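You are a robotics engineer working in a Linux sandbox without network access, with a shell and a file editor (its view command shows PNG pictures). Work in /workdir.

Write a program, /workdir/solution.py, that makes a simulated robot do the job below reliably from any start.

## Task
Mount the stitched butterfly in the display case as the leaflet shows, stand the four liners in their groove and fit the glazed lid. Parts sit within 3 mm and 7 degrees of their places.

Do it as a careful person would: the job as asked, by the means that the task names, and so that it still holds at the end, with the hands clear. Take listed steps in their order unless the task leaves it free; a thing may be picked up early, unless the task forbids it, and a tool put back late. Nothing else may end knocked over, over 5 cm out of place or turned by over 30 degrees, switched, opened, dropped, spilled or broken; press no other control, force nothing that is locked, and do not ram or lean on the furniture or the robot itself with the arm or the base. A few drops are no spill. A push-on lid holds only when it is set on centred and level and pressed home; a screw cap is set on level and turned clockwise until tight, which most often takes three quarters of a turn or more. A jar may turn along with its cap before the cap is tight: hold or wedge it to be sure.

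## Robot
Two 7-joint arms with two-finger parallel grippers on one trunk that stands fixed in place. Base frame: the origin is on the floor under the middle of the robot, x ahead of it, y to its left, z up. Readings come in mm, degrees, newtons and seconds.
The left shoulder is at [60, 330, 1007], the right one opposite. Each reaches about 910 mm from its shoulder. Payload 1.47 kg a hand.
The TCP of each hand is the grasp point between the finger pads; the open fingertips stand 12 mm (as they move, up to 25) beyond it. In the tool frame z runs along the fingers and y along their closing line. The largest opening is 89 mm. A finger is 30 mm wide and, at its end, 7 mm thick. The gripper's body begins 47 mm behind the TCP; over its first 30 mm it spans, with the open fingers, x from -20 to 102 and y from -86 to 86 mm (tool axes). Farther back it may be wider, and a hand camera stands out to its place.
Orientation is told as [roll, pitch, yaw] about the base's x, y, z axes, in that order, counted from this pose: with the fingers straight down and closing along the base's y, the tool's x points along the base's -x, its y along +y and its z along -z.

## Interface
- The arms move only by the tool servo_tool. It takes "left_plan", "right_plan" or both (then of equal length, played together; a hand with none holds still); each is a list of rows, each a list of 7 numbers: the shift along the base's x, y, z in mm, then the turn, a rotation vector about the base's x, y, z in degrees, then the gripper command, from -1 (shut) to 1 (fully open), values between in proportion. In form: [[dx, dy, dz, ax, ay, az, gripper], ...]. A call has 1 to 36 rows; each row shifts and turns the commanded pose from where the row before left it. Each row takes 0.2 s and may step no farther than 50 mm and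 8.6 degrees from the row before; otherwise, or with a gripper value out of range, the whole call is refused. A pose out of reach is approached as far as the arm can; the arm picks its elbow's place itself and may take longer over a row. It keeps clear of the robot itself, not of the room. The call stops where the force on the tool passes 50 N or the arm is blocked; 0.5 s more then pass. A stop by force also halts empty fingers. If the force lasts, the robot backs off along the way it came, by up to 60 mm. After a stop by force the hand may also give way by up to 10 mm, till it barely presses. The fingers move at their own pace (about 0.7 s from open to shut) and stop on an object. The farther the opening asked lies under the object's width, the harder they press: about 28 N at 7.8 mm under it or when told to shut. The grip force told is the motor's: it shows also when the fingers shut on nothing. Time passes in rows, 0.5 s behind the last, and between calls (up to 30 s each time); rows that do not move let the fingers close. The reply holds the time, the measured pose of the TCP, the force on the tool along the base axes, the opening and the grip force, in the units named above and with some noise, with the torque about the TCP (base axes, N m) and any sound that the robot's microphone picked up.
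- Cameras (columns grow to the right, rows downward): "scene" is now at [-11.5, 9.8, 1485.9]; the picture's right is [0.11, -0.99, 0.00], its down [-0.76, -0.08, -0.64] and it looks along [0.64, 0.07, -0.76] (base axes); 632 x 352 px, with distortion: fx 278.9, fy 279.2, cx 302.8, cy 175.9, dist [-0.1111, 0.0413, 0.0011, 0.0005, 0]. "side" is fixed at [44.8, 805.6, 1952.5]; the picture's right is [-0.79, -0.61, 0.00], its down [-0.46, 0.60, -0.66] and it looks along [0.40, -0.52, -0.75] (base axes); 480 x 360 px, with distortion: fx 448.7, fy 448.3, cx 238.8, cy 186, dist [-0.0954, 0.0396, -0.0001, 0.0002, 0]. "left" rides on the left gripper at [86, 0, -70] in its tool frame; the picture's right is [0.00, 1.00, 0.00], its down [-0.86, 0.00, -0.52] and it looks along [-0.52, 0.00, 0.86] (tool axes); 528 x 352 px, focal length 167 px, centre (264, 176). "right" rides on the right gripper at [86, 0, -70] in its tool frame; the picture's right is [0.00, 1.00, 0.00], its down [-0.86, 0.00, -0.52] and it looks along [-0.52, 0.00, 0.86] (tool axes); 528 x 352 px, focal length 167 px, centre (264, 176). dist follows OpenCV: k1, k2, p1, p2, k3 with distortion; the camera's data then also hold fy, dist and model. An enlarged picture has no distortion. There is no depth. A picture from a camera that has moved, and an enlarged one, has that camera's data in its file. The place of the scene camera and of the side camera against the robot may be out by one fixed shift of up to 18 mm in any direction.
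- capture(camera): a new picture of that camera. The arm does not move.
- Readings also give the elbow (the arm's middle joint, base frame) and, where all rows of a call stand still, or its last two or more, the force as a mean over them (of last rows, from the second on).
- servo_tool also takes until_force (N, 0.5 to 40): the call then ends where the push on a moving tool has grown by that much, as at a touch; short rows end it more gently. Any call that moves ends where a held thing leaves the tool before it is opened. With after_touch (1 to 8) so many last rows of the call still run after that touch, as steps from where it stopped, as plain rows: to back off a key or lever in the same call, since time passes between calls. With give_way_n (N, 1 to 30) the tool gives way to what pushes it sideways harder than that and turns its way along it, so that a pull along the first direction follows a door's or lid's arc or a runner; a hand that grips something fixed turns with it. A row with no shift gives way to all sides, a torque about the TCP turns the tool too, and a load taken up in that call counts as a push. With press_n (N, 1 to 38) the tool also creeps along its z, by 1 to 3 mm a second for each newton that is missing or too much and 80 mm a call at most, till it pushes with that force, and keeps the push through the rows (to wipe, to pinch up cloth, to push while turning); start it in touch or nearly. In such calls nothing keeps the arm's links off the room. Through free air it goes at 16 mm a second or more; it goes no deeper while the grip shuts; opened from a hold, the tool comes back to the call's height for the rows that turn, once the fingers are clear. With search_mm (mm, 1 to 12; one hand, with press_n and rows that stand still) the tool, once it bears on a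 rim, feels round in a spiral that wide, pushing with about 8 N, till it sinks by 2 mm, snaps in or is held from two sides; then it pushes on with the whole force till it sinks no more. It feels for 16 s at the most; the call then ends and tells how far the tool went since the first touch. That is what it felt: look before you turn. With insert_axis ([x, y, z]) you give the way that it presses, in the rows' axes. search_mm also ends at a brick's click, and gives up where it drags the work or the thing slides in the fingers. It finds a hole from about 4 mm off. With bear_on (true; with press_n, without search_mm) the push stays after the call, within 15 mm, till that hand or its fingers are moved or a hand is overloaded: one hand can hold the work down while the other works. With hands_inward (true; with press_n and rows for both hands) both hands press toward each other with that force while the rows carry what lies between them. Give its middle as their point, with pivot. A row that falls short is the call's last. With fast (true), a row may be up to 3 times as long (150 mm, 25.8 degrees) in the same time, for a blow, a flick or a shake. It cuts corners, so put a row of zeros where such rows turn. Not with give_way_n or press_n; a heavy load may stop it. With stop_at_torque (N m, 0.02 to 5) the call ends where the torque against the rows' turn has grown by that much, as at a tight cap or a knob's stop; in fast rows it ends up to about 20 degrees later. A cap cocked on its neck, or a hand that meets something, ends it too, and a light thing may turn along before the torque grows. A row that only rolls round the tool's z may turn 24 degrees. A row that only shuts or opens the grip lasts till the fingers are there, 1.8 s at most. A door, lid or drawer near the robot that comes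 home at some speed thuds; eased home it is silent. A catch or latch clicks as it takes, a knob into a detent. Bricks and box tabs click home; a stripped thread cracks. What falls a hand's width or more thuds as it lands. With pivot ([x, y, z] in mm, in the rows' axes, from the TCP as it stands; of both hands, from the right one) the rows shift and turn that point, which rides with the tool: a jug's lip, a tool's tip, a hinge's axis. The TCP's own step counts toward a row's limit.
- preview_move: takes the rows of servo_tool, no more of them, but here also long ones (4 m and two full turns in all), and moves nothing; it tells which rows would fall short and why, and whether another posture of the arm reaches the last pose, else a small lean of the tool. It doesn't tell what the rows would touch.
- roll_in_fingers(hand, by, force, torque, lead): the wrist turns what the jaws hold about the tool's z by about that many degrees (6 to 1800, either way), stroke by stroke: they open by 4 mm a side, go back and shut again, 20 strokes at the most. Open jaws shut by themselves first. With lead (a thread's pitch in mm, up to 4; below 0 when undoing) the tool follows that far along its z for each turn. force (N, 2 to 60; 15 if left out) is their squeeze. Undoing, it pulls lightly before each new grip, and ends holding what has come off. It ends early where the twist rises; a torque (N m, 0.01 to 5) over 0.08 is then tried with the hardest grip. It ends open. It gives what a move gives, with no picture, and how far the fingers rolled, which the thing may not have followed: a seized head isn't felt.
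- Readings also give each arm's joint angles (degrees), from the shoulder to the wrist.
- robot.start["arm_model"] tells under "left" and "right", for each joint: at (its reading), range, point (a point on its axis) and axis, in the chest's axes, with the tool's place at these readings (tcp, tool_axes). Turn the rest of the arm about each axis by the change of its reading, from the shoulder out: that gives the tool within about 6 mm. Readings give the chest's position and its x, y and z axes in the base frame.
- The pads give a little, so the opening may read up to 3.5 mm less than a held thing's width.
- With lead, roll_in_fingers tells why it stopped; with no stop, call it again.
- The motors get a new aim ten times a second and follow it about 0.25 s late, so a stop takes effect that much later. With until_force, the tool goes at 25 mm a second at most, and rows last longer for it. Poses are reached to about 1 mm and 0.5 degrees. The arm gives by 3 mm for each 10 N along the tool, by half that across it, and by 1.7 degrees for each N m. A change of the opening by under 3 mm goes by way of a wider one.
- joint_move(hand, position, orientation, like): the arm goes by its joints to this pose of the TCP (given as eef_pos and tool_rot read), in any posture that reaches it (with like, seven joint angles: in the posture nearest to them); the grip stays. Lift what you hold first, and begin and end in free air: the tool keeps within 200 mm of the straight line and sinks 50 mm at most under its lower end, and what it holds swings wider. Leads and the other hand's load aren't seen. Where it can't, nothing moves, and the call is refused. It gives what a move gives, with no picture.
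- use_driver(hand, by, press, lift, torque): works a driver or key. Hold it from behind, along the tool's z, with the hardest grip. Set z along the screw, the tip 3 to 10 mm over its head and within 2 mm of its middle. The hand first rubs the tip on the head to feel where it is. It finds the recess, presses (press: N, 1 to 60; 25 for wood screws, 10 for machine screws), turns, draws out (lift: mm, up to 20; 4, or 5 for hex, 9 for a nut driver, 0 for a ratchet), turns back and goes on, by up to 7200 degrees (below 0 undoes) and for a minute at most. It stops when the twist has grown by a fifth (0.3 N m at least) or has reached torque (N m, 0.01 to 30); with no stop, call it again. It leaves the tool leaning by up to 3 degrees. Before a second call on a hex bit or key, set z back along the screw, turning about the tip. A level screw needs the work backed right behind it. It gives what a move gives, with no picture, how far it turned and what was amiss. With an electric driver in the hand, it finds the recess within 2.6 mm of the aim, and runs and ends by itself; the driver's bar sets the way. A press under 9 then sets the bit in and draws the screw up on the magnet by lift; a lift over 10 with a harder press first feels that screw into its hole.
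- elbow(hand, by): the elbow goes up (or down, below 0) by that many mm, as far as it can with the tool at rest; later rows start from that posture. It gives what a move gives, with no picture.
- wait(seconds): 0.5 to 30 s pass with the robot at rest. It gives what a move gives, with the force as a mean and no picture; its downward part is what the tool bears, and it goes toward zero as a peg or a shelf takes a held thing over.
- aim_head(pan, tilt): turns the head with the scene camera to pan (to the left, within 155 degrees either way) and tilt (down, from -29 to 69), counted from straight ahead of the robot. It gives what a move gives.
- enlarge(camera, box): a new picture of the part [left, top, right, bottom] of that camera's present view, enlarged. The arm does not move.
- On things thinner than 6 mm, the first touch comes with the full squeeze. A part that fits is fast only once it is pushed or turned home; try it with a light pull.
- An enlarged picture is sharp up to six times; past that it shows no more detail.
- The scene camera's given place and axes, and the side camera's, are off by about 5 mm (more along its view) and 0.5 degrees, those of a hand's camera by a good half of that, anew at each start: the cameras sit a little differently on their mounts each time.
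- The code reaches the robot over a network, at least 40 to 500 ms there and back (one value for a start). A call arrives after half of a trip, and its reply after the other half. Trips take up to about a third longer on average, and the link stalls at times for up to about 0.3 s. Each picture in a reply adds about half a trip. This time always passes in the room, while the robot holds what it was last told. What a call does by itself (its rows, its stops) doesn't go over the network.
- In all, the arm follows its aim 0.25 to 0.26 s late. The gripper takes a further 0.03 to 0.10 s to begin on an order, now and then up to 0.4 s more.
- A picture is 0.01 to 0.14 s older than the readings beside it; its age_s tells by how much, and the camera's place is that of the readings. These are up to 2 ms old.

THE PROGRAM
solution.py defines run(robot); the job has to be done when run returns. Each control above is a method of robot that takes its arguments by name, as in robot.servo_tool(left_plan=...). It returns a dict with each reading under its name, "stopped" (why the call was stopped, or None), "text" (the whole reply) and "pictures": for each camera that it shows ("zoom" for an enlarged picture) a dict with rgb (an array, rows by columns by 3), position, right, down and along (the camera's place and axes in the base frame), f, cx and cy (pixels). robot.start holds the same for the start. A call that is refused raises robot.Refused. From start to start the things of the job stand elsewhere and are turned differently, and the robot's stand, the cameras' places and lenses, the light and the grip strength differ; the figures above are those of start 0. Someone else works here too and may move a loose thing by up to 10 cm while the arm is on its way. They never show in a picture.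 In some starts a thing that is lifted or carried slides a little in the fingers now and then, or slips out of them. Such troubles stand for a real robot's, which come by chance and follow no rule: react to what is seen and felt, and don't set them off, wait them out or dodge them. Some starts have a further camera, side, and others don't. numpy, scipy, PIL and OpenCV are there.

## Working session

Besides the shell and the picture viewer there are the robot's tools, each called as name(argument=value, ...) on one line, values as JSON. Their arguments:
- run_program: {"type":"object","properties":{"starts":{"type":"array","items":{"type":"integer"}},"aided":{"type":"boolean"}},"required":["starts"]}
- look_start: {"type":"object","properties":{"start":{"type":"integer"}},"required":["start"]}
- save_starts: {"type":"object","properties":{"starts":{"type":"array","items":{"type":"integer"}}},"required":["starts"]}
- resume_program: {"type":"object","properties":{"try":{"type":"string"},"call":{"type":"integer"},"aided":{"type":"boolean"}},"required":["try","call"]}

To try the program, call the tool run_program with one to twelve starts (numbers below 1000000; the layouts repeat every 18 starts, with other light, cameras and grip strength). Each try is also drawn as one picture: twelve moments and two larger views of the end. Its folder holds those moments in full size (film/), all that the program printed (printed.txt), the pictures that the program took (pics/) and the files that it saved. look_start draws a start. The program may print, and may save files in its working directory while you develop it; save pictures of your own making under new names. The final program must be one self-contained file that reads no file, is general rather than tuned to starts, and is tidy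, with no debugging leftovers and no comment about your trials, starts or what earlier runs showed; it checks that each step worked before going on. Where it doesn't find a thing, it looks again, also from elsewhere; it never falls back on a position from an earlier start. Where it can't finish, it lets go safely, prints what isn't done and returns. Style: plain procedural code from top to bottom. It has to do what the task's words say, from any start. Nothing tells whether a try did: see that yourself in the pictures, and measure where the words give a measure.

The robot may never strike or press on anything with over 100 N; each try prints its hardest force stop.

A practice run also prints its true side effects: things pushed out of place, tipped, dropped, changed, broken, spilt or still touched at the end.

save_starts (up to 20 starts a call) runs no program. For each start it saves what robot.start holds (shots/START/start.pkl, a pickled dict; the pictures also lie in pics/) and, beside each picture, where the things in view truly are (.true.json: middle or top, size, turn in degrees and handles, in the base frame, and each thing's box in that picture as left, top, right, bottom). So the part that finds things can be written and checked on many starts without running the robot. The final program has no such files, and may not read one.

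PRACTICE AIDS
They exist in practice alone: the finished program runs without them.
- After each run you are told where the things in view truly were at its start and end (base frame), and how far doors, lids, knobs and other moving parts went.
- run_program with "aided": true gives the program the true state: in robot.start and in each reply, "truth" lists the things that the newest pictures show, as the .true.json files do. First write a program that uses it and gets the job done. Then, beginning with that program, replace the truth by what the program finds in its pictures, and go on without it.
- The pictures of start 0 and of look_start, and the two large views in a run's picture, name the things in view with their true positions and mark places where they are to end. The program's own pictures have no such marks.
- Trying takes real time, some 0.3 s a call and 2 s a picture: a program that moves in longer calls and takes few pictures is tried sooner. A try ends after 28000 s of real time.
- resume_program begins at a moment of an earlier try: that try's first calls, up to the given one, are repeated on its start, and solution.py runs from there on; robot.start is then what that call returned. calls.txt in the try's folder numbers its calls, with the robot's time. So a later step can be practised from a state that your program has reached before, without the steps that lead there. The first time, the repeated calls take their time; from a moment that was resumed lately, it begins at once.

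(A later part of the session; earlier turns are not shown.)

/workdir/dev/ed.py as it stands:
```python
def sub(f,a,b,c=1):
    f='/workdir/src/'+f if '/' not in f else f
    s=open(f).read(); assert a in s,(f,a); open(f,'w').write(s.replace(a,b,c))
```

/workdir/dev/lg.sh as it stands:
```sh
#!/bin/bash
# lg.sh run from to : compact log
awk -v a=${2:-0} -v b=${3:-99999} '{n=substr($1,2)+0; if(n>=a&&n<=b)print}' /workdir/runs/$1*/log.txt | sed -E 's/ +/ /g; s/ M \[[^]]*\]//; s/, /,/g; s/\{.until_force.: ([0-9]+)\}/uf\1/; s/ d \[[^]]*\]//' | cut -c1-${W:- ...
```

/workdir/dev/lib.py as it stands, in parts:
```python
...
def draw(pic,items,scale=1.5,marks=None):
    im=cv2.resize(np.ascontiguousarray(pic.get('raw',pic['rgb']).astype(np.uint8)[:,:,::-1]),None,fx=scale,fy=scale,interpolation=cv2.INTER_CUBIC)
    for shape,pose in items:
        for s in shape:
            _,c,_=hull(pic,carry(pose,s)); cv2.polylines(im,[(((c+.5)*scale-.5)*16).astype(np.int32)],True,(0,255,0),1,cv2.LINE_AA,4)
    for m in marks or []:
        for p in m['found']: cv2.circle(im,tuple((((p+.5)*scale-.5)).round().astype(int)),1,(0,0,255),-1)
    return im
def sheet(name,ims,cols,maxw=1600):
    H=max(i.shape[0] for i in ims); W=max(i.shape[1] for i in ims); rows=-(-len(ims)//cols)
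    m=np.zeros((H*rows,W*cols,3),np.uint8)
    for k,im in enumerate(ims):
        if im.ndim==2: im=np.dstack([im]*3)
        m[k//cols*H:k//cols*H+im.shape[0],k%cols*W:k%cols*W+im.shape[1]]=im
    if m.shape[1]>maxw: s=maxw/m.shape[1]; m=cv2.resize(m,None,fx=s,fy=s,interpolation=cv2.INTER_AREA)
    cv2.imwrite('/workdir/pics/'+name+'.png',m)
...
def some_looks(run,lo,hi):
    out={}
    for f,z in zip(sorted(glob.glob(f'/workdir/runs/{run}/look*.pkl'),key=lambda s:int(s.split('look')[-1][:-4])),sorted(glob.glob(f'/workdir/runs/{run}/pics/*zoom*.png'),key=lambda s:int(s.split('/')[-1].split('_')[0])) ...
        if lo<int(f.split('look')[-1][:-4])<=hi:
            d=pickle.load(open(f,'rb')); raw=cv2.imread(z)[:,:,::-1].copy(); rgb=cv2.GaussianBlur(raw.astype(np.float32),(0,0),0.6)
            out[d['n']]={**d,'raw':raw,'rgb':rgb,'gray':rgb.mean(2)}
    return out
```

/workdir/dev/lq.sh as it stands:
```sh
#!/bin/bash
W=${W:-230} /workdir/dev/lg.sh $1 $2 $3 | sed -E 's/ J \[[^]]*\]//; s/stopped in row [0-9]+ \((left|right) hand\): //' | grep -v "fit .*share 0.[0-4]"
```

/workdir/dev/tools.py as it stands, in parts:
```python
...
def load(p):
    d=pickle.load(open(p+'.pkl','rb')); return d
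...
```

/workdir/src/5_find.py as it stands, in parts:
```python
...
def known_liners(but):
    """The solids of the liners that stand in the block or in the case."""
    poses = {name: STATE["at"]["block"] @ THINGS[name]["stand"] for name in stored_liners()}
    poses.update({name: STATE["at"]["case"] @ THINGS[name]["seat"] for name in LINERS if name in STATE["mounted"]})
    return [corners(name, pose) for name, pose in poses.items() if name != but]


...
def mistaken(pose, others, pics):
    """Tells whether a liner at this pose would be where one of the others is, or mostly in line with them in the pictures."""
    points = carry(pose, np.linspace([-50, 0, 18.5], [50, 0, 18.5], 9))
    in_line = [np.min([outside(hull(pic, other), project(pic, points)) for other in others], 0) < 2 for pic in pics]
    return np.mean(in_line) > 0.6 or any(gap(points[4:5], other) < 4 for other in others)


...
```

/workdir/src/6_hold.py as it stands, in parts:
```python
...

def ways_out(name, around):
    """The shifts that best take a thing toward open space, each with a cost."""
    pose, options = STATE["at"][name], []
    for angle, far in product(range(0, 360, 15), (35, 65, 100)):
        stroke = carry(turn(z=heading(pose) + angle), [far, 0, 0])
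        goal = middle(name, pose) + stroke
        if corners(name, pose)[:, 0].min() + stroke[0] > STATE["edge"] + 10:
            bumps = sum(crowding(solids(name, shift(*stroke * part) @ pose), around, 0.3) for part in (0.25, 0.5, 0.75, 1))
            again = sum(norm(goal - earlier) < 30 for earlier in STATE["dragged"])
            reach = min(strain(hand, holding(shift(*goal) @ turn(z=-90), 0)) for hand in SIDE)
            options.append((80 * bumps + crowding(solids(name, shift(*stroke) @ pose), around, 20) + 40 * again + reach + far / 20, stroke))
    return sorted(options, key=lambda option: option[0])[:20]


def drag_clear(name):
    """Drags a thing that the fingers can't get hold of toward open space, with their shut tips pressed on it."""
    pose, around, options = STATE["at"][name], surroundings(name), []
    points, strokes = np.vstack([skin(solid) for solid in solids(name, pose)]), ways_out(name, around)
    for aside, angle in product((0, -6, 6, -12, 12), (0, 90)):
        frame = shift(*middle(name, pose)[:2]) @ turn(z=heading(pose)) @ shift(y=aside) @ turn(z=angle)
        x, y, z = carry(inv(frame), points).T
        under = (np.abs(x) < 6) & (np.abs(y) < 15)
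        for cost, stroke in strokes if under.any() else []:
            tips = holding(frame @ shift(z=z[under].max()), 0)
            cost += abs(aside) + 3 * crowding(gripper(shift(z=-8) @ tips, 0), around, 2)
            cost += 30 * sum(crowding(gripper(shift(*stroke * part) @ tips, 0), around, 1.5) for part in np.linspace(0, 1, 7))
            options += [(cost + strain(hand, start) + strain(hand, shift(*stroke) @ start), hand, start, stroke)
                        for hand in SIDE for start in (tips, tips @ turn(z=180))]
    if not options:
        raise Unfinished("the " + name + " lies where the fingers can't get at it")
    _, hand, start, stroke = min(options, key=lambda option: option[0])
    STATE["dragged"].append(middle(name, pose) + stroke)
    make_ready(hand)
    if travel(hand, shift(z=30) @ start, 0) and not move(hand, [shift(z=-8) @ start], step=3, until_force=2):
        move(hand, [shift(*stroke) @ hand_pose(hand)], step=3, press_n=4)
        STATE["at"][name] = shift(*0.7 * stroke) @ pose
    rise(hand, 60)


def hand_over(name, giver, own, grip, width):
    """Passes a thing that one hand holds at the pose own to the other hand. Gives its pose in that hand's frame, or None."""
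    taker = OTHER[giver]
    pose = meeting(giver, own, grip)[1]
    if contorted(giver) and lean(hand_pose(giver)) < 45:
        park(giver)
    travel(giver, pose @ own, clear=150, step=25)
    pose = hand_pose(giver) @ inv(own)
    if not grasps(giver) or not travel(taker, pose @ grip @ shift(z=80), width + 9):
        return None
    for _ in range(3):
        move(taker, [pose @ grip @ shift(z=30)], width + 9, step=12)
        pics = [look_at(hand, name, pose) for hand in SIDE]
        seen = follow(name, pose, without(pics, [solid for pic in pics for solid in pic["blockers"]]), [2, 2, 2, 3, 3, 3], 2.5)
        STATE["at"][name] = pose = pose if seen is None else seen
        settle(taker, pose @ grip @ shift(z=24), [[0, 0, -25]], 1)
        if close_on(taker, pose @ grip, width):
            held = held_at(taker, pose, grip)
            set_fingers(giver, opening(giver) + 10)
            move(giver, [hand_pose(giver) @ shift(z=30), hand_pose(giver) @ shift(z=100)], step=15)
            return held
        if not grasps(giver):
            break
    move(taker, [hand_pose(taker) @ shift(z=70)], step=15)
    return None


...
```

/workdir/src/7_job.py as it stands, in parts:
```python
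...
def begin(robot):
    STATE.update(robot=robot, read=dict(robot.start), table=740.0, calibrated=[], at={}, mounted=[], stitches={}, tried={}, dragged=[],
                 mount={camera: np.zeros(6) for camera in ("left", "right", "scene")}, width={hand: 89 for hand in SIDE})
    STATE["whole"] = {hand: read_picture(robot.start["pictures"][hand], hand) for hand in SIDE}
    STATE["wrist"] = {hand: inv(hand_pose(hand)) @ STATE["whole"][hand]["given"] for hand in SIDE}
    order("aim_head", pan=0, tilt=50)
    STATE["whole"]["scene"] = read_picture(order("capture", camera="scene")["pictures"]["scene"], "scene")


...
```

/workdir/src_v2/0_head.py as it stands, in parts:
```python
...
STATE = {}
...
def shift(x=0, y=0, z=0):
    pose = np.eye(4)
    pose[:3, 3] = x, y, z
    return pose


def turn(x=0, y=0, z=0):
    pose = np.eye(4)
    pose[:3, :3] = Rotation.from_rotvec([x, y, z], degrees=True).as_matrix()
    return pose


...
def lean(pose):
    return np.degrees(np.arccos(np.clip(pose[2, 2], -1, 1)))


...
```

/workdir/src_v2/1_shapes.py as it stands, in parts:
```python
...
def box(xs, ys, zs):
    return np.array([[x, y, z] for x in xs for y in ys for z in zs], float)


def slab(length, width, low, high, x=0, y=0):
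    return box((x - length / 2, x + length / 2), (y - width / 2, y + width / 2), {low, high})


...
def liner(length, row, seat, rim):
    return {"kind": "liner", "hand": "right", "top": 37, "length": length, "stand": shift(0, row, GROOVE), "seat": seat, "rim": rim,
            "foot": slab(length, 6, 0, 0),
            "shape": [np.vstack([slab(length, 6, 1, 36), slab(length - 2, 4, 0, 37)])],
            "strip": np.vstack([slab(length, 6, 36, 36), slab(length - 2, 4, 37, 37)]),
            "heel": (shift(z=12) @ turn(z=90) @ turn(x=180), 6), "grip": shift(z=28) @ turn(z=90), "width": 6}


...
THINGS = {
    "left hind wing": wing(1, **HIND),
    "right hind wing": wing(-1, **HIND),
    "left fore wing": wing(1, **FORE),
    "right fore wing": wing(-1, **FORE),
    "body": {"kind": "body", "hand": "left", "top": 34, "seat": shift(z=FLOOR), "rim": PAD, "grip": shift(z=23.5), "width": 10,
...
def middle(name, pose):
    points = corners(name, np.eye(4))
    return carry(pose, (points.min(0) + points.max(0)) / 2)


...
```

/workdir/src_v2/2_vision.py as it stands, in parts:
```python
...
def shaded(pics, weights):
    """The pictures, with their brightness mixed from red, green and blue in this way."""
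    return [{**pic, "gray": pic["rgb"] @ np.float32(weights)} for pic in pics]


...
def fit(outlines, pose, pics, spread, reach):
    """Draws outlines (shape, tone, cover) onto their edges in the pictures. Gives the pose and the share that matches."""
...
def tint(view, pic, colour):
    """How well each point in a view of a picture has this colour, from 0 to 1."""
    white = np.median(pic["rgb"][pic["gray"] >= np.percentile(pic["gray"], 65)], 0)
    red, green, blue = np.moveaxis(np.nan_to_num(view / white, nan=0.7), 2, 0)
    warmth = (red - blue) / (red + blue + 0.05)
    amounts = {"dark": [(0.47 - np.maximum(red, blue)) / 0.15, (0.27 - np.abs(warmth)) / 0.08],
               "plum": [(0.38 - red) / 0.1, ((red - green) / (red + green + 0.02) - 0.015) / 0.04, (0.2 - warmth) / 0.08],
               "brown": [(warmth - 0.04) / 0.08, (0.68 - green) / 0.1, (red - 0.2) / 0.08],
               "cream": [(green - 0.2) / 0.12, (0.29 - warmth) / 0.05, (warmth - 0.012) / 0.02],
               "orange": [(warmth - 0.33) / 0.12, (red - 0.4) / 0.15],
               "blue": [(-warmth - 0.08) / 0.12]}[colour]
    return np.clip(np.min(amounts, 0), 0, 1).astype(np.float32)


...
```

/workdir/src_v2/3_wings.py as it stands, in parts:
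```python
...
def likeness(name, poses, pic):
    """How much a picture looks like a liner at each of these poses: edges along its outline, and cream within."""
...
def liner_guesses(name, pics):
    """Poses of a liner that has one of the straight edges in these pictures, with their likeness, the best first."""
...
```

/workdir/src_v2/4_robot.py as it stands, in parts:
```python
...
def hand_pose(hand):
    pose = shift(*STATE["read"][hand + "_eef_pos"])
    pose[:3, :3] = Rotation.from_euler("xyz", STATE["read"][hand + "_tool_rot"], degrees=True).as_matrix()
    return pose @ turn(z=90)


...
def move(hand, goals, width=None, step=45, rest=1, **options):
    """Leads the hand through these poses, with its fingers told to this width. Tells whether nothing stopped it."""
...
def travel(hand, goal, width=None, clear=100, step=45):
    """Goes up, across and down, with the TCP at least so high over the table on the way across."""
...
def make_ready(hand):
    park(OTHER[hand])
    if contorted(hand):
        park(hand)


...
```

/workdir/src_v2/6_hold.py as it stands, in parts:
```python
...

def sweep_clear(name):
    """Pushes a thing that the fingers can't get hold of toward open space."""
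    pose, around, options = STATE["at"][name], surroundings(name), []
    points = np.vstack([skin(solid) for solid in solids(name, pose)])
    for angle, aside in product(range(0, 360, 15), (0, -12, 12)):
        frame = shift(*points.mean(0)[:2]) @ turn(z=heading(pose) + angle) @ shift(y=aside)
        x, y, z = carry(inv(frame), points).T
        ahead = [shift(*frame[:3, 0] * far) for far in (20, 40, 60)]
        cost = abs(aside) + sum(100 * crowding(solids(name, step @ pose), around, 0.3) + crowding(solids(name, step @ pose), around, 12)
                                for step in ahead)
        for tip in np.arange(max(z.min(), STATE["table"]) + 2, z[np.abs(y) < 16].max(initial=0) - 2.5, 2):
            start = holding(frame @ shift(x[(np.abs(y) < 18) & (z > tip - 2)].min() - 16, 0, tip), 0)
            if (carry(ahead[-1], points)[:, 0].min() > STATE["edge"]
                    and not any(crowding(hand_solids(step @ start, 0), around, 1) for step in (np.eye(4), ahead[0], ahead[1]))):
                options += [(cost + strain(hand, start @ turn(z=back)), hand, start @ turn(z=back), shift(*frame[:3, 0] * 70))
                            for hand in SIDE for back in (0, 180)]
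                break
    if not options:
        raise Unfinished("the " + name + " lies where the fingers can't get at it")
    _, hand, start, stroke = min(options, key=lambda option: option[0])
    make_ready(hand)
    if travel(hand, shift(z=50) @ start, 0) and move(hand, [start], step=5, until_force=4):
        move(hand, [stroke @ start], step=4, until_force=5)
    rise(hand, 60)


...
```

```bash
cd /workdir/dev; cat > lt.sh <<'E'
#!/bin/bash
# log with only truth of one kind
W=400 ./lq.sh $1 $2 $3 | grep -v "g89\|> find\|> plan\|pick_up\|elbow\|joint_move\|fit " | awk -v k="$4" '/\] T /{s=$0; o=""; while (match(s, /(display case|[a-z]+ (liner|wing|body|leaflet))\[[^]]*\]y-?[0-9]+t[0-9]+/)) {t=substr(s,RSTART,RLENGTH); if (t ~ k || t ~ /case|leaflet/) o=o" "t; s=substr(s,RSTART+RLENGTH)}; if (o!="") print $1,"T",o; next} {print}' | cut -c1-${C:-150}
E
chmod +x lt.sh; n=$(grep DROP ../runs/030_start4/log.txt | head -1 | sed -E 's/^\[([0-9]+)\].*/\1/'); ./lt.sh 030_start4 $n $((n+45)) "long liner"; echo; n=$(grep DROP ../runs/030_start7/log.txt | head -1 | sed -E 's/^\[([0-9]+)\].*/\1/'); ./lt.sh 030_start7 $n $((n+60)) "long liner"
```

```text
[94] . r 5 [20.4 0.4 56.4] g16 (638.8,-59.2,820.6|1.2,19.9) F [-0.7,-0.5,-0.6] w 15.8 0.0 right hand out of reach,approached as far as the arm can: ro
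[94] DROP far liner
[94] > mount far liner
[96] T  long liner[632,-58,768]y-89t47 long liner[524,-279,763]y-89t0
[100] < find_loose_liner (618.2,-58.6,756.3|91.3,46.1) 
[100] < plan_pick [None,None] 
[100] > drag_clear far liner
[101] . r 12 [ 21.7 37.7 -67.2] g0 (631.0,-59.0,839.7|-88.9,0.4) F [0.4,0.1,-0.4] w 0.0 22.4
[102] . r 15 [ 0.5 0.7 -39.7] g0 uf2 (631.4,-58.8,801.8|-88.9,0.1) F [-0.6,-0.3,-0.3] w 0.0 22.8 TOUCH
[103] . r 35 [ 72.3 -69.1 0. ] g0 {'press_n': 4} (703.4,-127.2,787.6|-88.9,0.1) F [-0.4,-0.9,0.0] w 0.0 23.3
[104] . r 4 [ 0. 0. 60.] g0 (703.9,-126.7,846.7|-89.0,0.1) F [0.2,-1.0,-0.2] w 0.0 22.7
[106] T  display case[602,-79,756]y-93t0 long liner[650,-81,757]y-92t90
[110] < find_loose_liner (630.7,-80.9,757.1|87.5,90.0) 
[110] < plan_pick [right,[[(-43.8,25.9,18.5|105.0,90.0),37.00],[(0.0,0.0,52.7|90.0,0.0),6]]] 
[110] > take_hold far liner right (-43.8,25.9,18.5|105.0,90.0) 37.00 False
[111] . r 25 [ -3.8 -0. -68.6] g46 (644.4,-140.5,835.9|177.3,15.1) F [0.3,-0.3,0.0] w 45.4 0.0
[112] . r 6 [ 2.6 8.6 -28.8] g46 (647.2,-131.0,807.5|177.4,15.1) F [-0.4,0.4,-0.8] w 45.4 0.0
[113] . r 8 [ 0.1 5.6 -24.5] g46 uf5 (648.3,-128.1,798.1|177.6,15.1) F [-1.5,0.9,2.3] w 45.4 0.0 TOUCH
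[114] . r 4 [-0.5 -7.8 29. ] g46 (647.9,-137.5,827.1|177.6,15.1) F [0.0,0.6,1.3] w 45.4 0.1
[114] < take_hold False 
[120] < find_loose_liner (630.7,-80.9,757.1|87.4,90.0) 
[120] < plan_pick [right,[[(-43.8,25.9,18.5|-75.0,90.0),37.00],[(0.0,-0.0,-12.7|0.0,180.0),6],[(0.0,0.0,52.7|-90.0,0.0),6]]] 
[120] > take_hold far liner right (-43.8,25.9,18.5|-75.0,90.0) 37.00 False
[121] . r 6 [ 28.6 -26.9 -66.9] g46 (648.6,-142.1,837.4|-2.8,14.8) F [-0.1,0.7,-0.3] w 46.0 0.0
[122] . r 6 [ -1.7 10.2 -30.3] g46 (645.1,-133.0,807.2|-2.8,14.8) F [0.2,1.0,0.4] w 46.0 0.1
[123] . r 3 [ 1.8 1.1 -0.1] g46 (647.1,-131.0,807.0|-2.2,15.3) F [-0.9,-0.4,-0.1] w 46.0 0.0
[124] . r 8 [ 0.1 6. -26. ] g46 uf5 (646.6,-127.9,798.2|-2.5,15.2) F [-0.5,-0.5,0.9] w 46.0 0.0 TOUCH
[125] . r 3 [-0.5 -7.8 28.9] g46 (647.0,-136.1,826.2|-2.5,15.3) F [-0.7,0.1,-0.1] w 46.0 0.1
[125] < take_hold False 
[131] < find_loose_liner (630.8,-80.7,757.1|87.4,90.0) 
[131] < plan_pick [right,[[(39.0,25.8,18.5|105.0,90.0),37.00],[(0.0,0.0,52.7|90.0,0.0),6]]] 
[131] > take_hold far liner right (39.0,25.8,18.5|105.0,90.0) 37.00 False
[132] . r 25 [ 29.1 59.7 -68.7] g46 (650.3,-55.4,834.9|177.4,15.3) F [0.4,0.3,0.2] w 45.5 0.0
[133] . r 6 [ 0.4 6.4 -27.8] g46 (650.5,-49.3,807.9|177.4,14.9) F [0.7,-0.2,-0.2] w 45.5 0.0
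[134] . r 8 [ 0.5 7.3 -26.9] g46 uf5 (651.8,-46.5,798.4|177.2,14.8) F [-1.4,0.0,1.9] w 45.5 0.0 TOUCH
[135] . r 4 [-0.4 -7.7 29. ] g46 (650.6,-54.8,826.7|177.2,14.9) F [0.5,-0.2,0.0] w 45.5 0.1
[135] < take_hold False 

[81] . r 4 [-20.5 1.3 56.4] g16 (670.7,-7.6,886.6|-3.3,20.0) F [1.5,-0.4,-0.8] w 16.0 0.1
[81] DROP far liner
[81] > mount far liner
[83] T  long liner[699,-18,743]y-99t90
[87] < find_loose_liner (681.6,-14.0,743.1|80.9,90.0) 
[87] < plan_pick [left,[[(86.5,22.5,18.5|-90.0,90.0),37.00],[(0.0,0.0,52.7|-90.0,0.0),6]]] 
[87] > take_hold far liner left (86.5,22.5,18.5|-90.0,90.0) 37.00 False
[89] . l 15 [ 353.7 -371.5 -199.5] g46 (715.0,68.5,820.5|-9.3,0.1) F [0.2,0.0,-0.4] w 46.4 0.1
[90] . l 6 [ -1.4 -0.1 -29.9] g46 (712.2,69.0,791.7|-8.8,0.1) F [-0.2,0.2,-0.9] w 46.4 0.0
[91] . l 3 [ 1.4 -0.6 -1.1] g46 (713.3,67.6,790.6|-9.3,0.1) F [0.6,-0.1,0.6] w 45.9 0.2
[92] . l 8 [ 0.3 0.8 -25. ] g46 uf5 (713.9,67.3,789.7|-9.3,0.1) F [0.6,0.4,-0.3] w 46.6 0.1 TOUCH
[93] . l 4 [ 0. 0.1 30. ] g46 (713.7,67.4,819.9|-9.3,0.4) F [-0.5,-0.4,0.8] w 46.6 0.0
[93] < take_hold False 
[94] . l 4 [ 0. 0. 90.2] g46 (712.5,68.0,907.9|-9.3,0.4) F [-0.2,1.2,0.8] w 46.6 0.0
[98] T  butterfly leaflet[831,14,873]y-90t0
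[102] < find_loose_liner (681.9,-13.8,743.1|80.9,90.0) 
[102] < plan_pick [left,[[(70.5,22.5,18.5|-90.0,90.0),37.00],[(0.0,0.0,52.7|-90.0,0.0),6]]] 
[102] > take_hold far liner left (70.5,22.5,18.5|-90.0,90.0) 37.00 False
[104] . l 15 [ 351. -387. -199.8] g46 (711.2,51.8,819.9|-9.4,0.2) F [1.2,-0.6,-0.7] w 46.6 0.1
[105] . l 6 [ 0.1 1.1 -29.3] g46 (710.6,53.5,790.9|-9.0,0.2) F [0.4,-0.4,0.8] w 46.6 0.0
[106] . l 8 [ 0.7 -0.6 -27.3] g46 uf5 (710.9,52.7,781.4|-9.0,0.2) F [-0.6,0.2,-0.3] w 46.2 0.1 TOUCH
[107] . l 4 [ 0. -0.1 30. ] g46 (711.0,53.6,813.3|-9.0,0.2) F [-0.1,0.4,0.0] w 46.4 0.1
[107] < take_hold False 
[108] . l 4 [ 0. 0. 96.8] g46 (710.8,53.8,908.2|-9.0,0.1) F [-0.4,0.2,-0.3] w 46.4 0.1
[112] T  butterfly leaflet[834,14,873]y-91t0
[116] < find_loose_liner (681.9,-13.9,743.1|81.0,90.0) 
[116] < plan_pick [left,[[(69.4,25.8,18.5|-105.0,90.0),37.00],[(0.0,0.0,52.7|-90.0,0.0),6]]] 
[116] > take_hold far liner left (69.4,25.8,18.5|-105.0,90.0) 37.00 False
[118] . l 15 [ 353.3 -374.2 -198.2] g46 (714.0,65.5,821.5|-9.1,15.2) F [0.7,0.1,0.9] w 46.4 0.1
[119] . l 6 [ -2. -7.3 -28.5] g46 (711.6,58.7,792.0|-9.2,15.2) F [0.3,-0.6,0.0] w 46.4 0.0
[120] . l 8 [ -0.7 -7.4 -25. ] g46 uf5 (711.5,54.5,778.2|-8.6,14.7) F [-0.4,0.3,-0.3] w 46.2 0.1 TOUCH
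[121] . l 3 [ 1.2 7.5 29. ] g46 (711.9,62.0,808.4|-8.6,14.7) F [-0.6,0.1,0.1] w 46.4 0.0
[121] < take_hold False 
[122] . l 4 [ 0. 0. 101.7] g46 (711.6,61.7,908.3|-8.7,14.7) F [0.6,0.0,-0.4] w 46.0 0.0
[126] T  butterfly leaflet[837,13,873]y-91t0
[130] < find_loose_liner (681.9,-13.9,743.1|81.1,90.0) 
[130] < plan_pick [left,[[(86.5,22.5,18.5|90.0,90.0),37.00],[(0.0,0.0,52.7|90.0,0.0),6]]] 
[130] > take_hold far liner left (86.5,22.5,18.5|90.0,90.0) 37.00 False
[132] . l 15 [ 353.2 -370.7 -199.1] g46 (714.3,69.8,821.4|171.0,0.2) F [1.0,-0.6,0.6] w 46.0 0.1
[133] . l 6 [ -0.7 -1.1 -30.8] g46 (713.0,68.8,790.6|171.1,0.2) F [0.1,-0.2,0.3] w 46.6 0.0
[134] . l 8 [ 0.6 -0.1 -27. ] g46 uf5 (713.1,67.9,773.7|171.0,0.0) F [-0.2,0.8,0.6] w 45.9 0.0 TOUCH
[135] . l 3 [ 0. 0. 30.] g46 (713.8,67.9,805.8|171.0,0.1) F [0.6,-0.1,0.2] w 46.5 0.1
[135] < take_hold False 
[136] . l 4 [ 0. 0. 104.3] g46 (712.8,68.2,909.2|171.0,0.1) F [0.4,-0.3,0.2] w 45.8 0.0
[140] T  butterfly leaflet[840,13,873]y-91t0
```

```bash
cd /workdir/dev; ./lt.sh 030_start2 80 215 "long liner" | grep -v "^\[[0-9]*\] \. [lr] .*uf[^2]\|^\[[0-9]*\] \. [lr] [0-9]* \[[^]]*\] g[0-9]* (" | grep -v "hover\|gauge\|feel\|press_home\|> take_hold\|> insert\|is_seated"; echo; ./lt.sh 030_start9 100 330 "XX" | grep "DROP\|AFTER\|press_n\|drag\|identify_body\|T  " | head -30
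```

```text
[80] DROP far liner
[80] > mount far liner
[82] T  display case[543,-92,756]y-91t0 long liner[647,-94,743]y-91t90
[146] < find_loose_liner (801.3,-139.2,725.5|89.8,34.3) 
[146] < plan_pick [right,[[(-1.5,0.0,54.7|90.0,0.0),6.00],[(0.0,-0.0,-12.7|0.0,180.0),6],[(0.0,0.0,52.7|90.0,0.0),6]]] 
[153] < take_hold False 
[155] T  butterfly leaflet[886,-84,873]y-89t0
[159] < find_loose_liner (637.9,-96.3,744.3|-91.7,70.0) 
[159] < plan_pick [None,None] 
[159] > drag_clear far liner
[161] . r 14 [ -0.2 0.2 -38.2] g0 uf2 (655.5,-96.8,771.5|-91.4,0.3) F [0.0,-0.3,-0.7] w 0.0 22.8
[168] < find_loose_liner (664.3,-95.4,740.0|88.7,48.7) 
[168] < plan_pick [None,None] 
[168] > drag_clear far liner
[170] . r 14 [ -0.7 -0.7 -37.6] g0 uf2 (648.4,-94.5,782.6|-91.3,0.1) F [0.3,0.5,0.2] w 0.2 22.5
[177] < find_loose_liner (629.0,-93.0,743.2|88.6,90.0) 
[177] < plan_pick [None,None] 
[177] > drag_clear far liner
[179] . r 14 [ 0.5 1.6 -38.7] g0 uf2 (647.8,-92.0,770.5|-91.3,0.1) F [-0.1,0.8,1.7] w 0.2 22.6 TOUCH
[180] . r 13 [30.7 16.7 0. ] g0 {'press_n': 4} (679.1,-75.9,770.4|-91.4,0.1) F [0.5,-0.4,2.4] w 0.2 21.9
[183] T  long liner[678,-78,743]y-91t90
[187] < find_loose_liner (695.9,-78.3,743.2|-91.6,90.0) 
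[187] < plan_pick [right,[[(38.5,22.5,18.5|90.0,90.0),37.00],[(0.0,0.0,52.7|90.0,0.0),6]]] 
[192] < take_hold True 
[196] > hand_over far liner right (39.3,21.4,18.5|90.0,90.0) (0.0,0.0,52.7|90.0,0.0) 6
[201] T  long liner[515,-7,914]y180t45
[207] < hand_over (0.0,0.0,-53.3|-90.0,0.0) 
[212] T  long liner[620,-94,800]y-91t0
[215] > regrip far liner left (617.0,-94.1,772.2|-90.5,0.0)

[100] < identify_body [body,(456.4,207.5,747.5|-91.5,0.0)] 
[112] DROP left hind wing
[114] T  display case[565,-76,756]y-86t0
[124] > drag_clear left hind wing
[145] AFTER left hind wing [496.64 51.85 749.51] [525.73 62.71 748.87]
[156] DROP right fore wing
[167] > drag_clear right fore wing
[172] . r 35 [ 6. -99.8 0. ] g0 {'press_n': 4} (590.6,-213.6,792.8|-86.5,0.1) F [-0.5,-0.2,-0.3] w 0.0 22.9
[178] T  display case[579,-107,756]y-93t0
[187] AFTER right fore wing [ 594.76 -154.59 767.29] [ 590.87 -214.36 766.19]
[198] DROP body
[200] T  display case[584,-109,756]y-93t0
[200] > identify_body (498.0,-77.2,740.0|-95.0,0.0) pic
[204] > identify_body (502.0,-199.2,740.0|-45.0,0.0) pic
[208] > identify_body (644.0,-127.2,740.0|-100.0,0.0) pic
[214] > identify_body (512.0,-61.2,740.0|-150.0,0.0) pic
[218] > identify_body (506.0,-133.2,740.0|-95.0,0.0) pic
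[222] > identify_body (504.0,-175.2,740.0|-95.0,0.0) pic
[228] > identify_body (500.0,-81.2,740.0|-120.0,0.0) pic
[232] > identify_body (482.0,-221.2,740.0|-90.0,0.0) pic
[236] > identify_body (450.0,-247.2,740.0|-70.0,0.0) pic
[242] > identify_body (356.4,121.2,740.0|-5.0,0.0) pic
[246] > identify_body (496.4,-64.8,740.0|-95.0,0.0) pic
[252] > identify_body (356.4,107.2,740.0|-180.0,0.0) pic
[256] > identify_body (532.4,-16.8,740.0|-5.0,0.0) pic
[260] > identify_body (510.4,-54.8,740.0|-95.0,0.0) pic
[266] > identify_body (366.4,133.2,740.0|-95.0,0.0) pic
[270] > identify_body (364.4,175.2,740.0|-85.0,0.0) pic
[278] > identify_body (598.0,183.5,740.0|-95.0,0.0) pic
[282] > identify_body (494.0,9.5,740.0|-180.0,0.0) pic
```

```bash
cd /workdir/dev; grep -n "DROP near" ../runs/030_start2/log.txt | cut -c1-40; python3 - <<'E'
from lib import *
import re
n=int(re.search(r'\[(\d+)\] *DROP near',open('/workdir/runs/030_start2/log.txt').read())[1])
A=some_looks('030_start2',80,87); B=some_looks('030_start2',n,n+7); C=some_looks('030_start9',198,205)
print(list(A),list(B),list(C))
sheet('c',[draw(p,[],1) for L in (A,B,C) for p in list(L.values())[:3]],3)
E
```

```text
349:[247] DROP near liner
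[82, 84, 86] [249, 251, 253] [200, 202, 204]
```

View /workdir/pics/c.png

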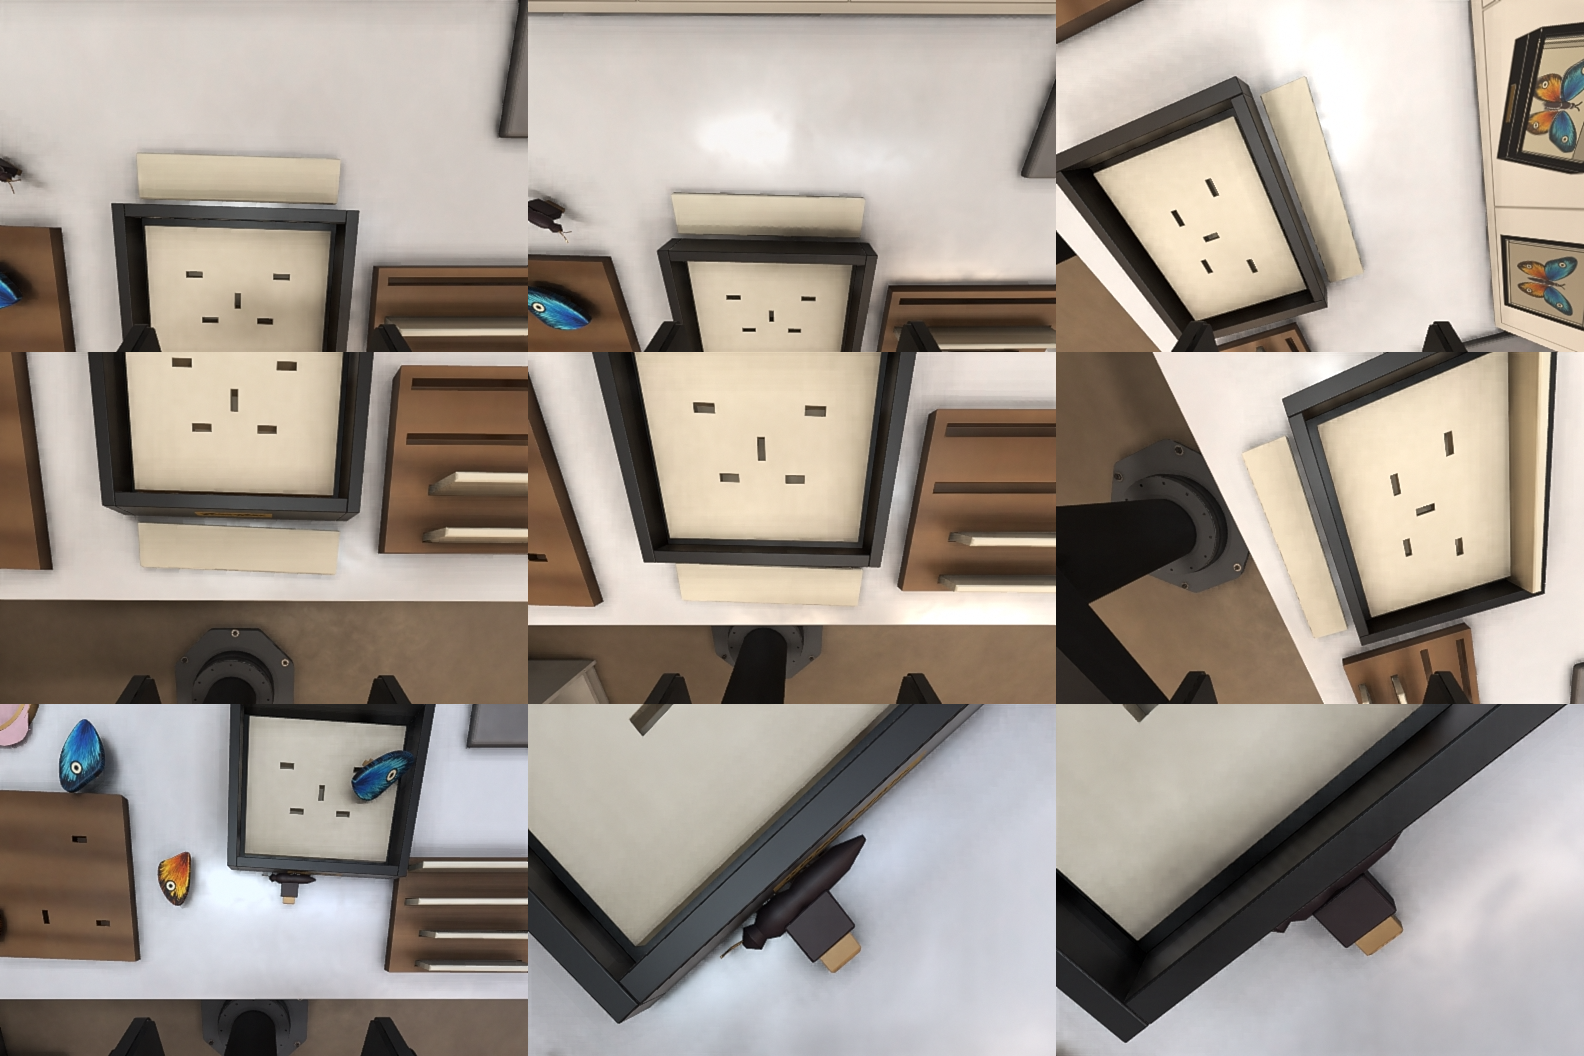

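```bash
cd /workdir/dev; cat > v17.py <<'E'
from lib import *
ims=[]
for run,n,name,true in (('030_start2',80,'far liner',(647,-94,-91)),('030_start2',247,'near liner',(445,-95,-92))):
    L=some_looks(run,n,n+7); STATE.update(pickle.load(open(f'/workdir/runs/{run}/state{n:03d}.pkl','rb')))
    pics=list(L.values())[:3]; others=known_liners(name); length=169
    P=[{**pic, "cream": tint(cv2.GaussianBlur(pic["rgb"], (0, 0), 1), pic, "cream")} for pic in shaded(pics, [0, 0, 1])]
    T=shift(true[0],true[1],743)@turn(z=true[2])@turn(x=90)@shift(z=-18.5)
    print('true',[likeness(name,T[None],p).round(2) for p in P])
    for pose,s in liner_guesses(name,pics)[:6]:
        pose = pose @ shift(z=37) @ turn(x=180) if pose[2, 2] < 0 else pose
        upper = box((-length / 2, length / 2), [3 * np.sign(pose[2, 1])], (1, 36)) if lean(pose) > 50 else THINGS[name]["strip"]
        q, share = fit([([slab(length, 6, 0.3, 36.7)], 0, []), ([upper], 0, [])], pose, shaded(pics, [-0.7, 0, 1.7]), [5] * 6, 2.5)
        print(middle(name,pose).round(),round(lean(pose)),round(s,2),mistaken(pose,others,pics),'->',middle(name,q).round(),round(lean(q)),round(share,2))
    ims+=[np.uint8(p['cream']*255) for p in P]
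sheet('c',ims,3,1200)
E
python3 - < v17.py
```

```text
true [array([0.77], dtype=float32), array([0.83], dtype=float32), array([0.76], dtype=float32)]
[650. -95. 760.] 60 0.92 False -> [648. -96. 754.] 61 0.54
[650. -95. 760.] 60 0.92 False -> [648. -95. 758.] 64 0.42
[651. -96. 753.] 60 0.91 False -> [651. -96. 752.] 49 0.56
[652. -93. 753.] 50 0.9 False -> [651. -93. 752.] 47 0.54
[632. -93. 741.] 0 0.9 False -> [632. -95. 742.] 0 0.55
[649. -94. 753.] 50 0.89 False -> [649. -94. 750.] 60 0.56
true [array([0.77], dtype=float32), array([0.16], dtype=float32), array([0.76], dtype=float32)]
[444. -94. 749.] 90 0.71 False -> [444. -94. 746.] 84 0.71
[443. -95. 747.] 70 0.7 False -> [444. -94. 746.] 96 0.71
[443. -93. 757.] 70 0.65 False -> [444. -94. 747.] 90 0.7
[442. -92. 749.] 80 0.6 False -> [444. -94. 746.] 84 0.71
[442. -92. 747.] 80 0.59 False -> [444. -94. 746.] 84 0.72
[490. -87. 746.] 10 0.58 False -> [491. -88. 748.] 12 0.38
```

View /workdir/pics/c.png

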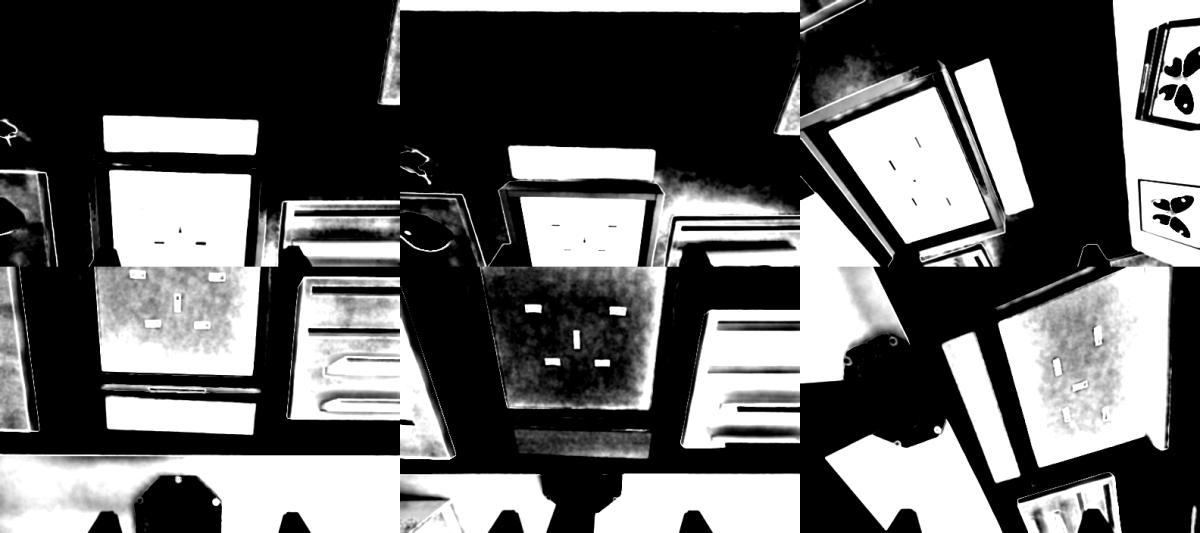

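```bash
cd /workdir/dev; python3 - <<'E'
from ed import sub
s=open('../src/6_hold.py').read(); o=open('../src_v2/6_hold.py').read()
s=s[:s.index('def ways_out')]+o[o.index('def sweep_clear'):o.index('def hand_over')]+s[s.index('def hand_over'):]
s=s.replace('drag_clear(name)','sweep_clear(name)')
open('../src/6_hold.py','w').write(s)
sub('6_hold.py','''                                for step in ahead)
        for tip''','''                                for step in ahead)
        cost += 60 * sum(norm(middle(name, ahead[-1] @ pose) - earlier) < 25 for earlier in STATE["swept"])
        for tip''')
sub('6_hold.py','''    _, hand, start, stroke = min(options, key=lambda option: option[0])
    make_ready(hand)
    if travel(hand, shift(z=50) @ start, 0) and move(hand, [start], step=5, until_force=4):
        move(hand, [stroke @ start], step=4, until_force=5)
''','''    _, hand, start, stroke = min(options, key=lambda option: option[0])
    STATE["swept"].append(middle(name, stroke @ pose))
    make_ready(hand)
    if travel(hand, shift(z=50) @ start, 0) and move(hand, [start], step=5, until_force=4):
        move(hand, [stroke @ start], step=4, until_force=5)
        STATE["at"][name] = shift(*0.7 * (hand_pose(hand) - start)[:2, 3]) @ pose
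''')
sub('7_job.py','dragged=[]','swept=[]')
sub('2_vision.py','''np.percentile(pic["gray"], 65)''','''np.percentile(pic["gray"], 85 if colour == "cream" else 65)''')
E
sed -i 's/drag_clear/sweep_clear/' trace.txt
cat > v18.py <<'E'
from lib import *
import re
for run in ('030_start2','030_start4','030_start7'):
  txt=open(f'/workdir/runs/{run}/log.txt').read()
  for n,name in re.findall(r'\[(\d+)\] *> find_loose_liner (\w+ liner)',txt)[:7 if run[-1]=='2' else 2]+re.findall(r'\[(\d+)\] *> find_loose_liner (\w+ liner)',txt)[-3:]*(run[-1]=='7'):
    n=int(n); L=some_looks(run,n,n+12); STATE.update(pickle.load(open(f'/workdir/runs/{run}/state{n:03d}.pkl','rb')))
    tr=[t for k,l in re.findall(r'\[(\d+)\] *T (.*)',txt) if int(k)<=n+8 for t in re.findall(r'long liner(\[[^]]*\]y-?\d+t\d+)',l) if '763]' not in t][-1]
    pics=list(L.values())[:3]; others=known_liners(name); length=169; S=shaded(pics, [-0.7, 0, 1.7])
    P=[{**pic, "cream": tint(cv2.GaussianBlur(pic["rgb"], (0, 0), 1), pic, "cream")} for pic in shaded(pics, [0, 0, 1])]
    print(run,n,tr); tried=[]
    for pose,s in liner_guesses(name,pics):
        c=middle(name,pose)
        if len(tried)>1 or s<.6: break
        if any(norm(c-t)<6 for t in tried) or mistaken(pose,others,pics): continue
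        tried.append(c)
        pose = pose @ shift(z=37) @ turn(x=180) if pose[2, 2] < 0 else pose
        upper = box((-length / 2, length / 2), [3 * np.sign(pose[2, 1])], (1, 36)) if lean(pose) > 50 else THINGS[name]["strip"]
        q, share = fit([([slab(length, 6, 0.3, 36.7)], 0, []), ([upper], 0, [])], pose, S, [5] * 6, 2.5)
        o=f"   {s:.2f} {middle(name,q).round()} {lean(q):.0f} sh {share:.2f} lk {np.mean([likeness(name,q[None],p) for p in P]):.2f}"
        for lev in (0,14):
            F=shift(*c[:2],STATE['table']+lev+3)@turn(z=np.degrees(np.arctan2(pose[1,0],pose[0,0])))@turn(x=90)@shift(z=-18.5)
            up2=np.vstack([box((-length/2,length/2),[2],(0,37))])
            f,sh=fit([([up2],0,[])],F,S,[5,0,5,0,5,0],6); f2,sh2=fit([(THINGS[name]['shape'],0,[])],F,S,[5,0,5,0,5,0],6)
            o+=f" | {middle(name,f).round()[:2]} {sh:.2f} {sh2:.2f} lk {np.mean([likeness(name,f2[None],p) for p in P]):.2f}"
        print(o)
E
python3 - < v18.py
```

```text
030_start2 80 [647, -94, 743]y-91t90
   0.93 [648. -96. 754.] 61 sh 0.54 lk 0.77 | [647. -93.] 0.68 0.70 lk 0.81 | [647. -96.] 0.47 0.40 lk 0.83
   0.91 [651. -96. 752.] 49 sh 0.56 lk 0.84 | [647. -93.] 0.69 0.70 lk 0.81 | [647. -96.] 0.46 0.50 lk 0.90
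030_start2 153 [647, -94, 743]y-91t90
   0.87 [655. -97. 751.] 70 sh 0.66 lk 0.87 | [654. -93.] 0.40 0.54 lk 0.78 | [651. -98.] 0.47 0.51 lk 0.69
   0.85 [654. -94. 747.] 72 sh 0.63 lk 0.85 | [646. -93.] 0.66 0.54 lk 0.79 | [652. -93.] 0.35 0.49 lk 0.70
030_start2 162 [647, -94, 743]y-91t90
   0.91 [650. -95. 752.] 49 sh 0.60 lk 0.82 | [647. -93.] 0.65 0.75 lk 0.81 | [646. -96.] 0.42 0.41 lk 0.84
   0.88 [649. -95. 756.] 64 sh 0.48 lk 0.84 | [647. -93.] 0.65 0.74 lk 0.81 | [647. -93.] 0.43 0.42 lk 0.85
030_start2 171 [647, -94, 743]y-91t90
   0.92 [649. -95. 756.] 58 sh 0.54 lk 0.80 | [647. -93.] 0.67 0.66 lk 0.76 | [647. -95.] 0.39 0.41 lk 0.84
   0.88 [651. -95. 753.] 47 sh 0.53 lk 0.76 | [647. -93.] 0.66 0.68 lk 0.76 | [648. -95.] 0.41 0.49 lk 0.89
030_start2 181 [678, -78, 743]y-91t90
   0.90 [677. -78. 747.] 91 sh 0.70 lk 0.79 | [678. -77.] 0.62 0.74 lk 0.74 | [676. -76.] 0.43 0.36 lk 0.74
   0.79 [678. -78. 747.] 81 sh 0.61 lk 0.80 | [678. -77.] 0.63 0.74 lk 0.74 | [676. -76.] 0.43 0.36 lk 0.74
030_start2 247 [445, -95, 743]y-92t90
   0.91 [444. -94. 746.] 84 sh 0.71 lk 0.86 | [444. -93.] 0.82 0.63 lk 0.77 | [447. -96.] 0.37 0.36 lk 0.87
   0.75 [444. -94. 747.] 90 sh 0.70 lk 0.88 | [444. -93.] 0.82 0.69 lk 0.78 | [447. -93.] 0.40 0.36 lk 0.87
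030_start2 295 [445, -95, 743]y-92t90
   0.74 [499. -91. 741.] 58 sh 0.39 lk 0.71 | [499. -91.] 0.19 0.19 lk 0.73 | [508. -86.] 0.38 0.36 lk 0.58
   0.71 [591. -90. 749.] 56 sh 0.37 lk 0.67 | [595. -91.] 0.40 0.31 lk 0.68 | [596. -88.] 0.40 0.43 lk 0.58
030_start4 94 [632, -58, 768]y-89t47
   0.98 [632. -58. 769.] 46 sh 0.73 lk 0.97 | [632. -59.] 0.44 0.39 lk 0.61 | [635. -62.] 0.56 0.47 lk 0.64
   0.90 [632. -58. 769.] 46 sh 0.74 lk 0.97 | [632. -59.] 0.45 0.37 lk 0.59 | [635. -63.] 0.58 0.45 lk 0.66
030_start4 104 [650, -81, 757]y-92t90
   1.00 [649. -82. 758.] 89 sh 0.76 lk 1.00 | [647. -77.] 0.36 0.36 lk 0.76 | [649. -81.] 0.49 0.62 lk 1.00
   0.95 [649. -82. 758.] 91 sh 0.76 lk 1.00 | [647. -77.] 0.36 0.36 lk 0.71 | [649. -81.] 0.49 0.62 lk 1.00
030_start7 81 [699, -18, 743]y-99t90
   0.94 [700. -17. 743.] 91 sh 0.61 lk 0.89 | [700. -17.] 0.62 0.56 lk 0.89 | [698. -18.] 0.35 0.35 lk 0.77
   0.85 [700. -17. 745.] 77 sh 0.55 lk 0.86 | [700. -17.] 0.62 0.55 lk 0.87 | [701. -15.] 0.30 0.26 lk 0.72
030_start7 93 [699, -18, 743]y-99t90
   0.93 [700. -17. 742.] 89 sh 0.65 lk 0.83 | [701. -17.] 0.56 0.47 lk 0.87 | [698. -19.] 0.33 0.29 lk 0.83
   0.88 [738. -68. 750.] 4 sh 0.41 lk 0.85 | [732. -62.] 0.25 0.27 lk 0.20 | [735. -66.] 0.14 0.18 lk 0.29
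030_start7 295 [438, 89, 751]y51t95
   0.92 [439.  90. 753.] 84 sh 0.72 lk 0.90 | [436.  89.] 0.47 0.45 lk 0.68 | [440.  90.] 0.65 0.62 lk 0.93
   0.86 [439.  89. 755.] 99 sh 0.69 lk 0.92 | [436.  89.] 0.47 0.45 lk 0.69 | [440.  90.] 0.65 0.62 lk 0.93
030_start7 307 [438, 89, 751]y51t95
   0.94 [439.  90. 753.] 87 sh 0.66 lk 0.88 | [435.  88.] 0.42 0.38 lk 0.59 | [439.  90.] 0.54 0.61 lk 0.90
   0.68 [440.  86. 760.] 88 sh 0.43 lk 0.81 | [435.  88.] 0.43 0.40 lk 0.62 | [439.  90.] 0.54 0.61 lk 0.90
030_start7 317 [438, 89, 751]y51t95
   0.95 [439.  90. 753.] 87 sh 0.66 lk 0.88 | [436.  89.] 0.42 0.39 lk 0.65 | [439.  90.] 0.56 0.62 lk 0.89
   0.64 [440.  89. 756.] 96 sh 0.57 lk 0.90 | [439.  93.] 0.34 0.30 lk 0.59 | [439.  90.] 0.56 0.52 lk 0.76
```

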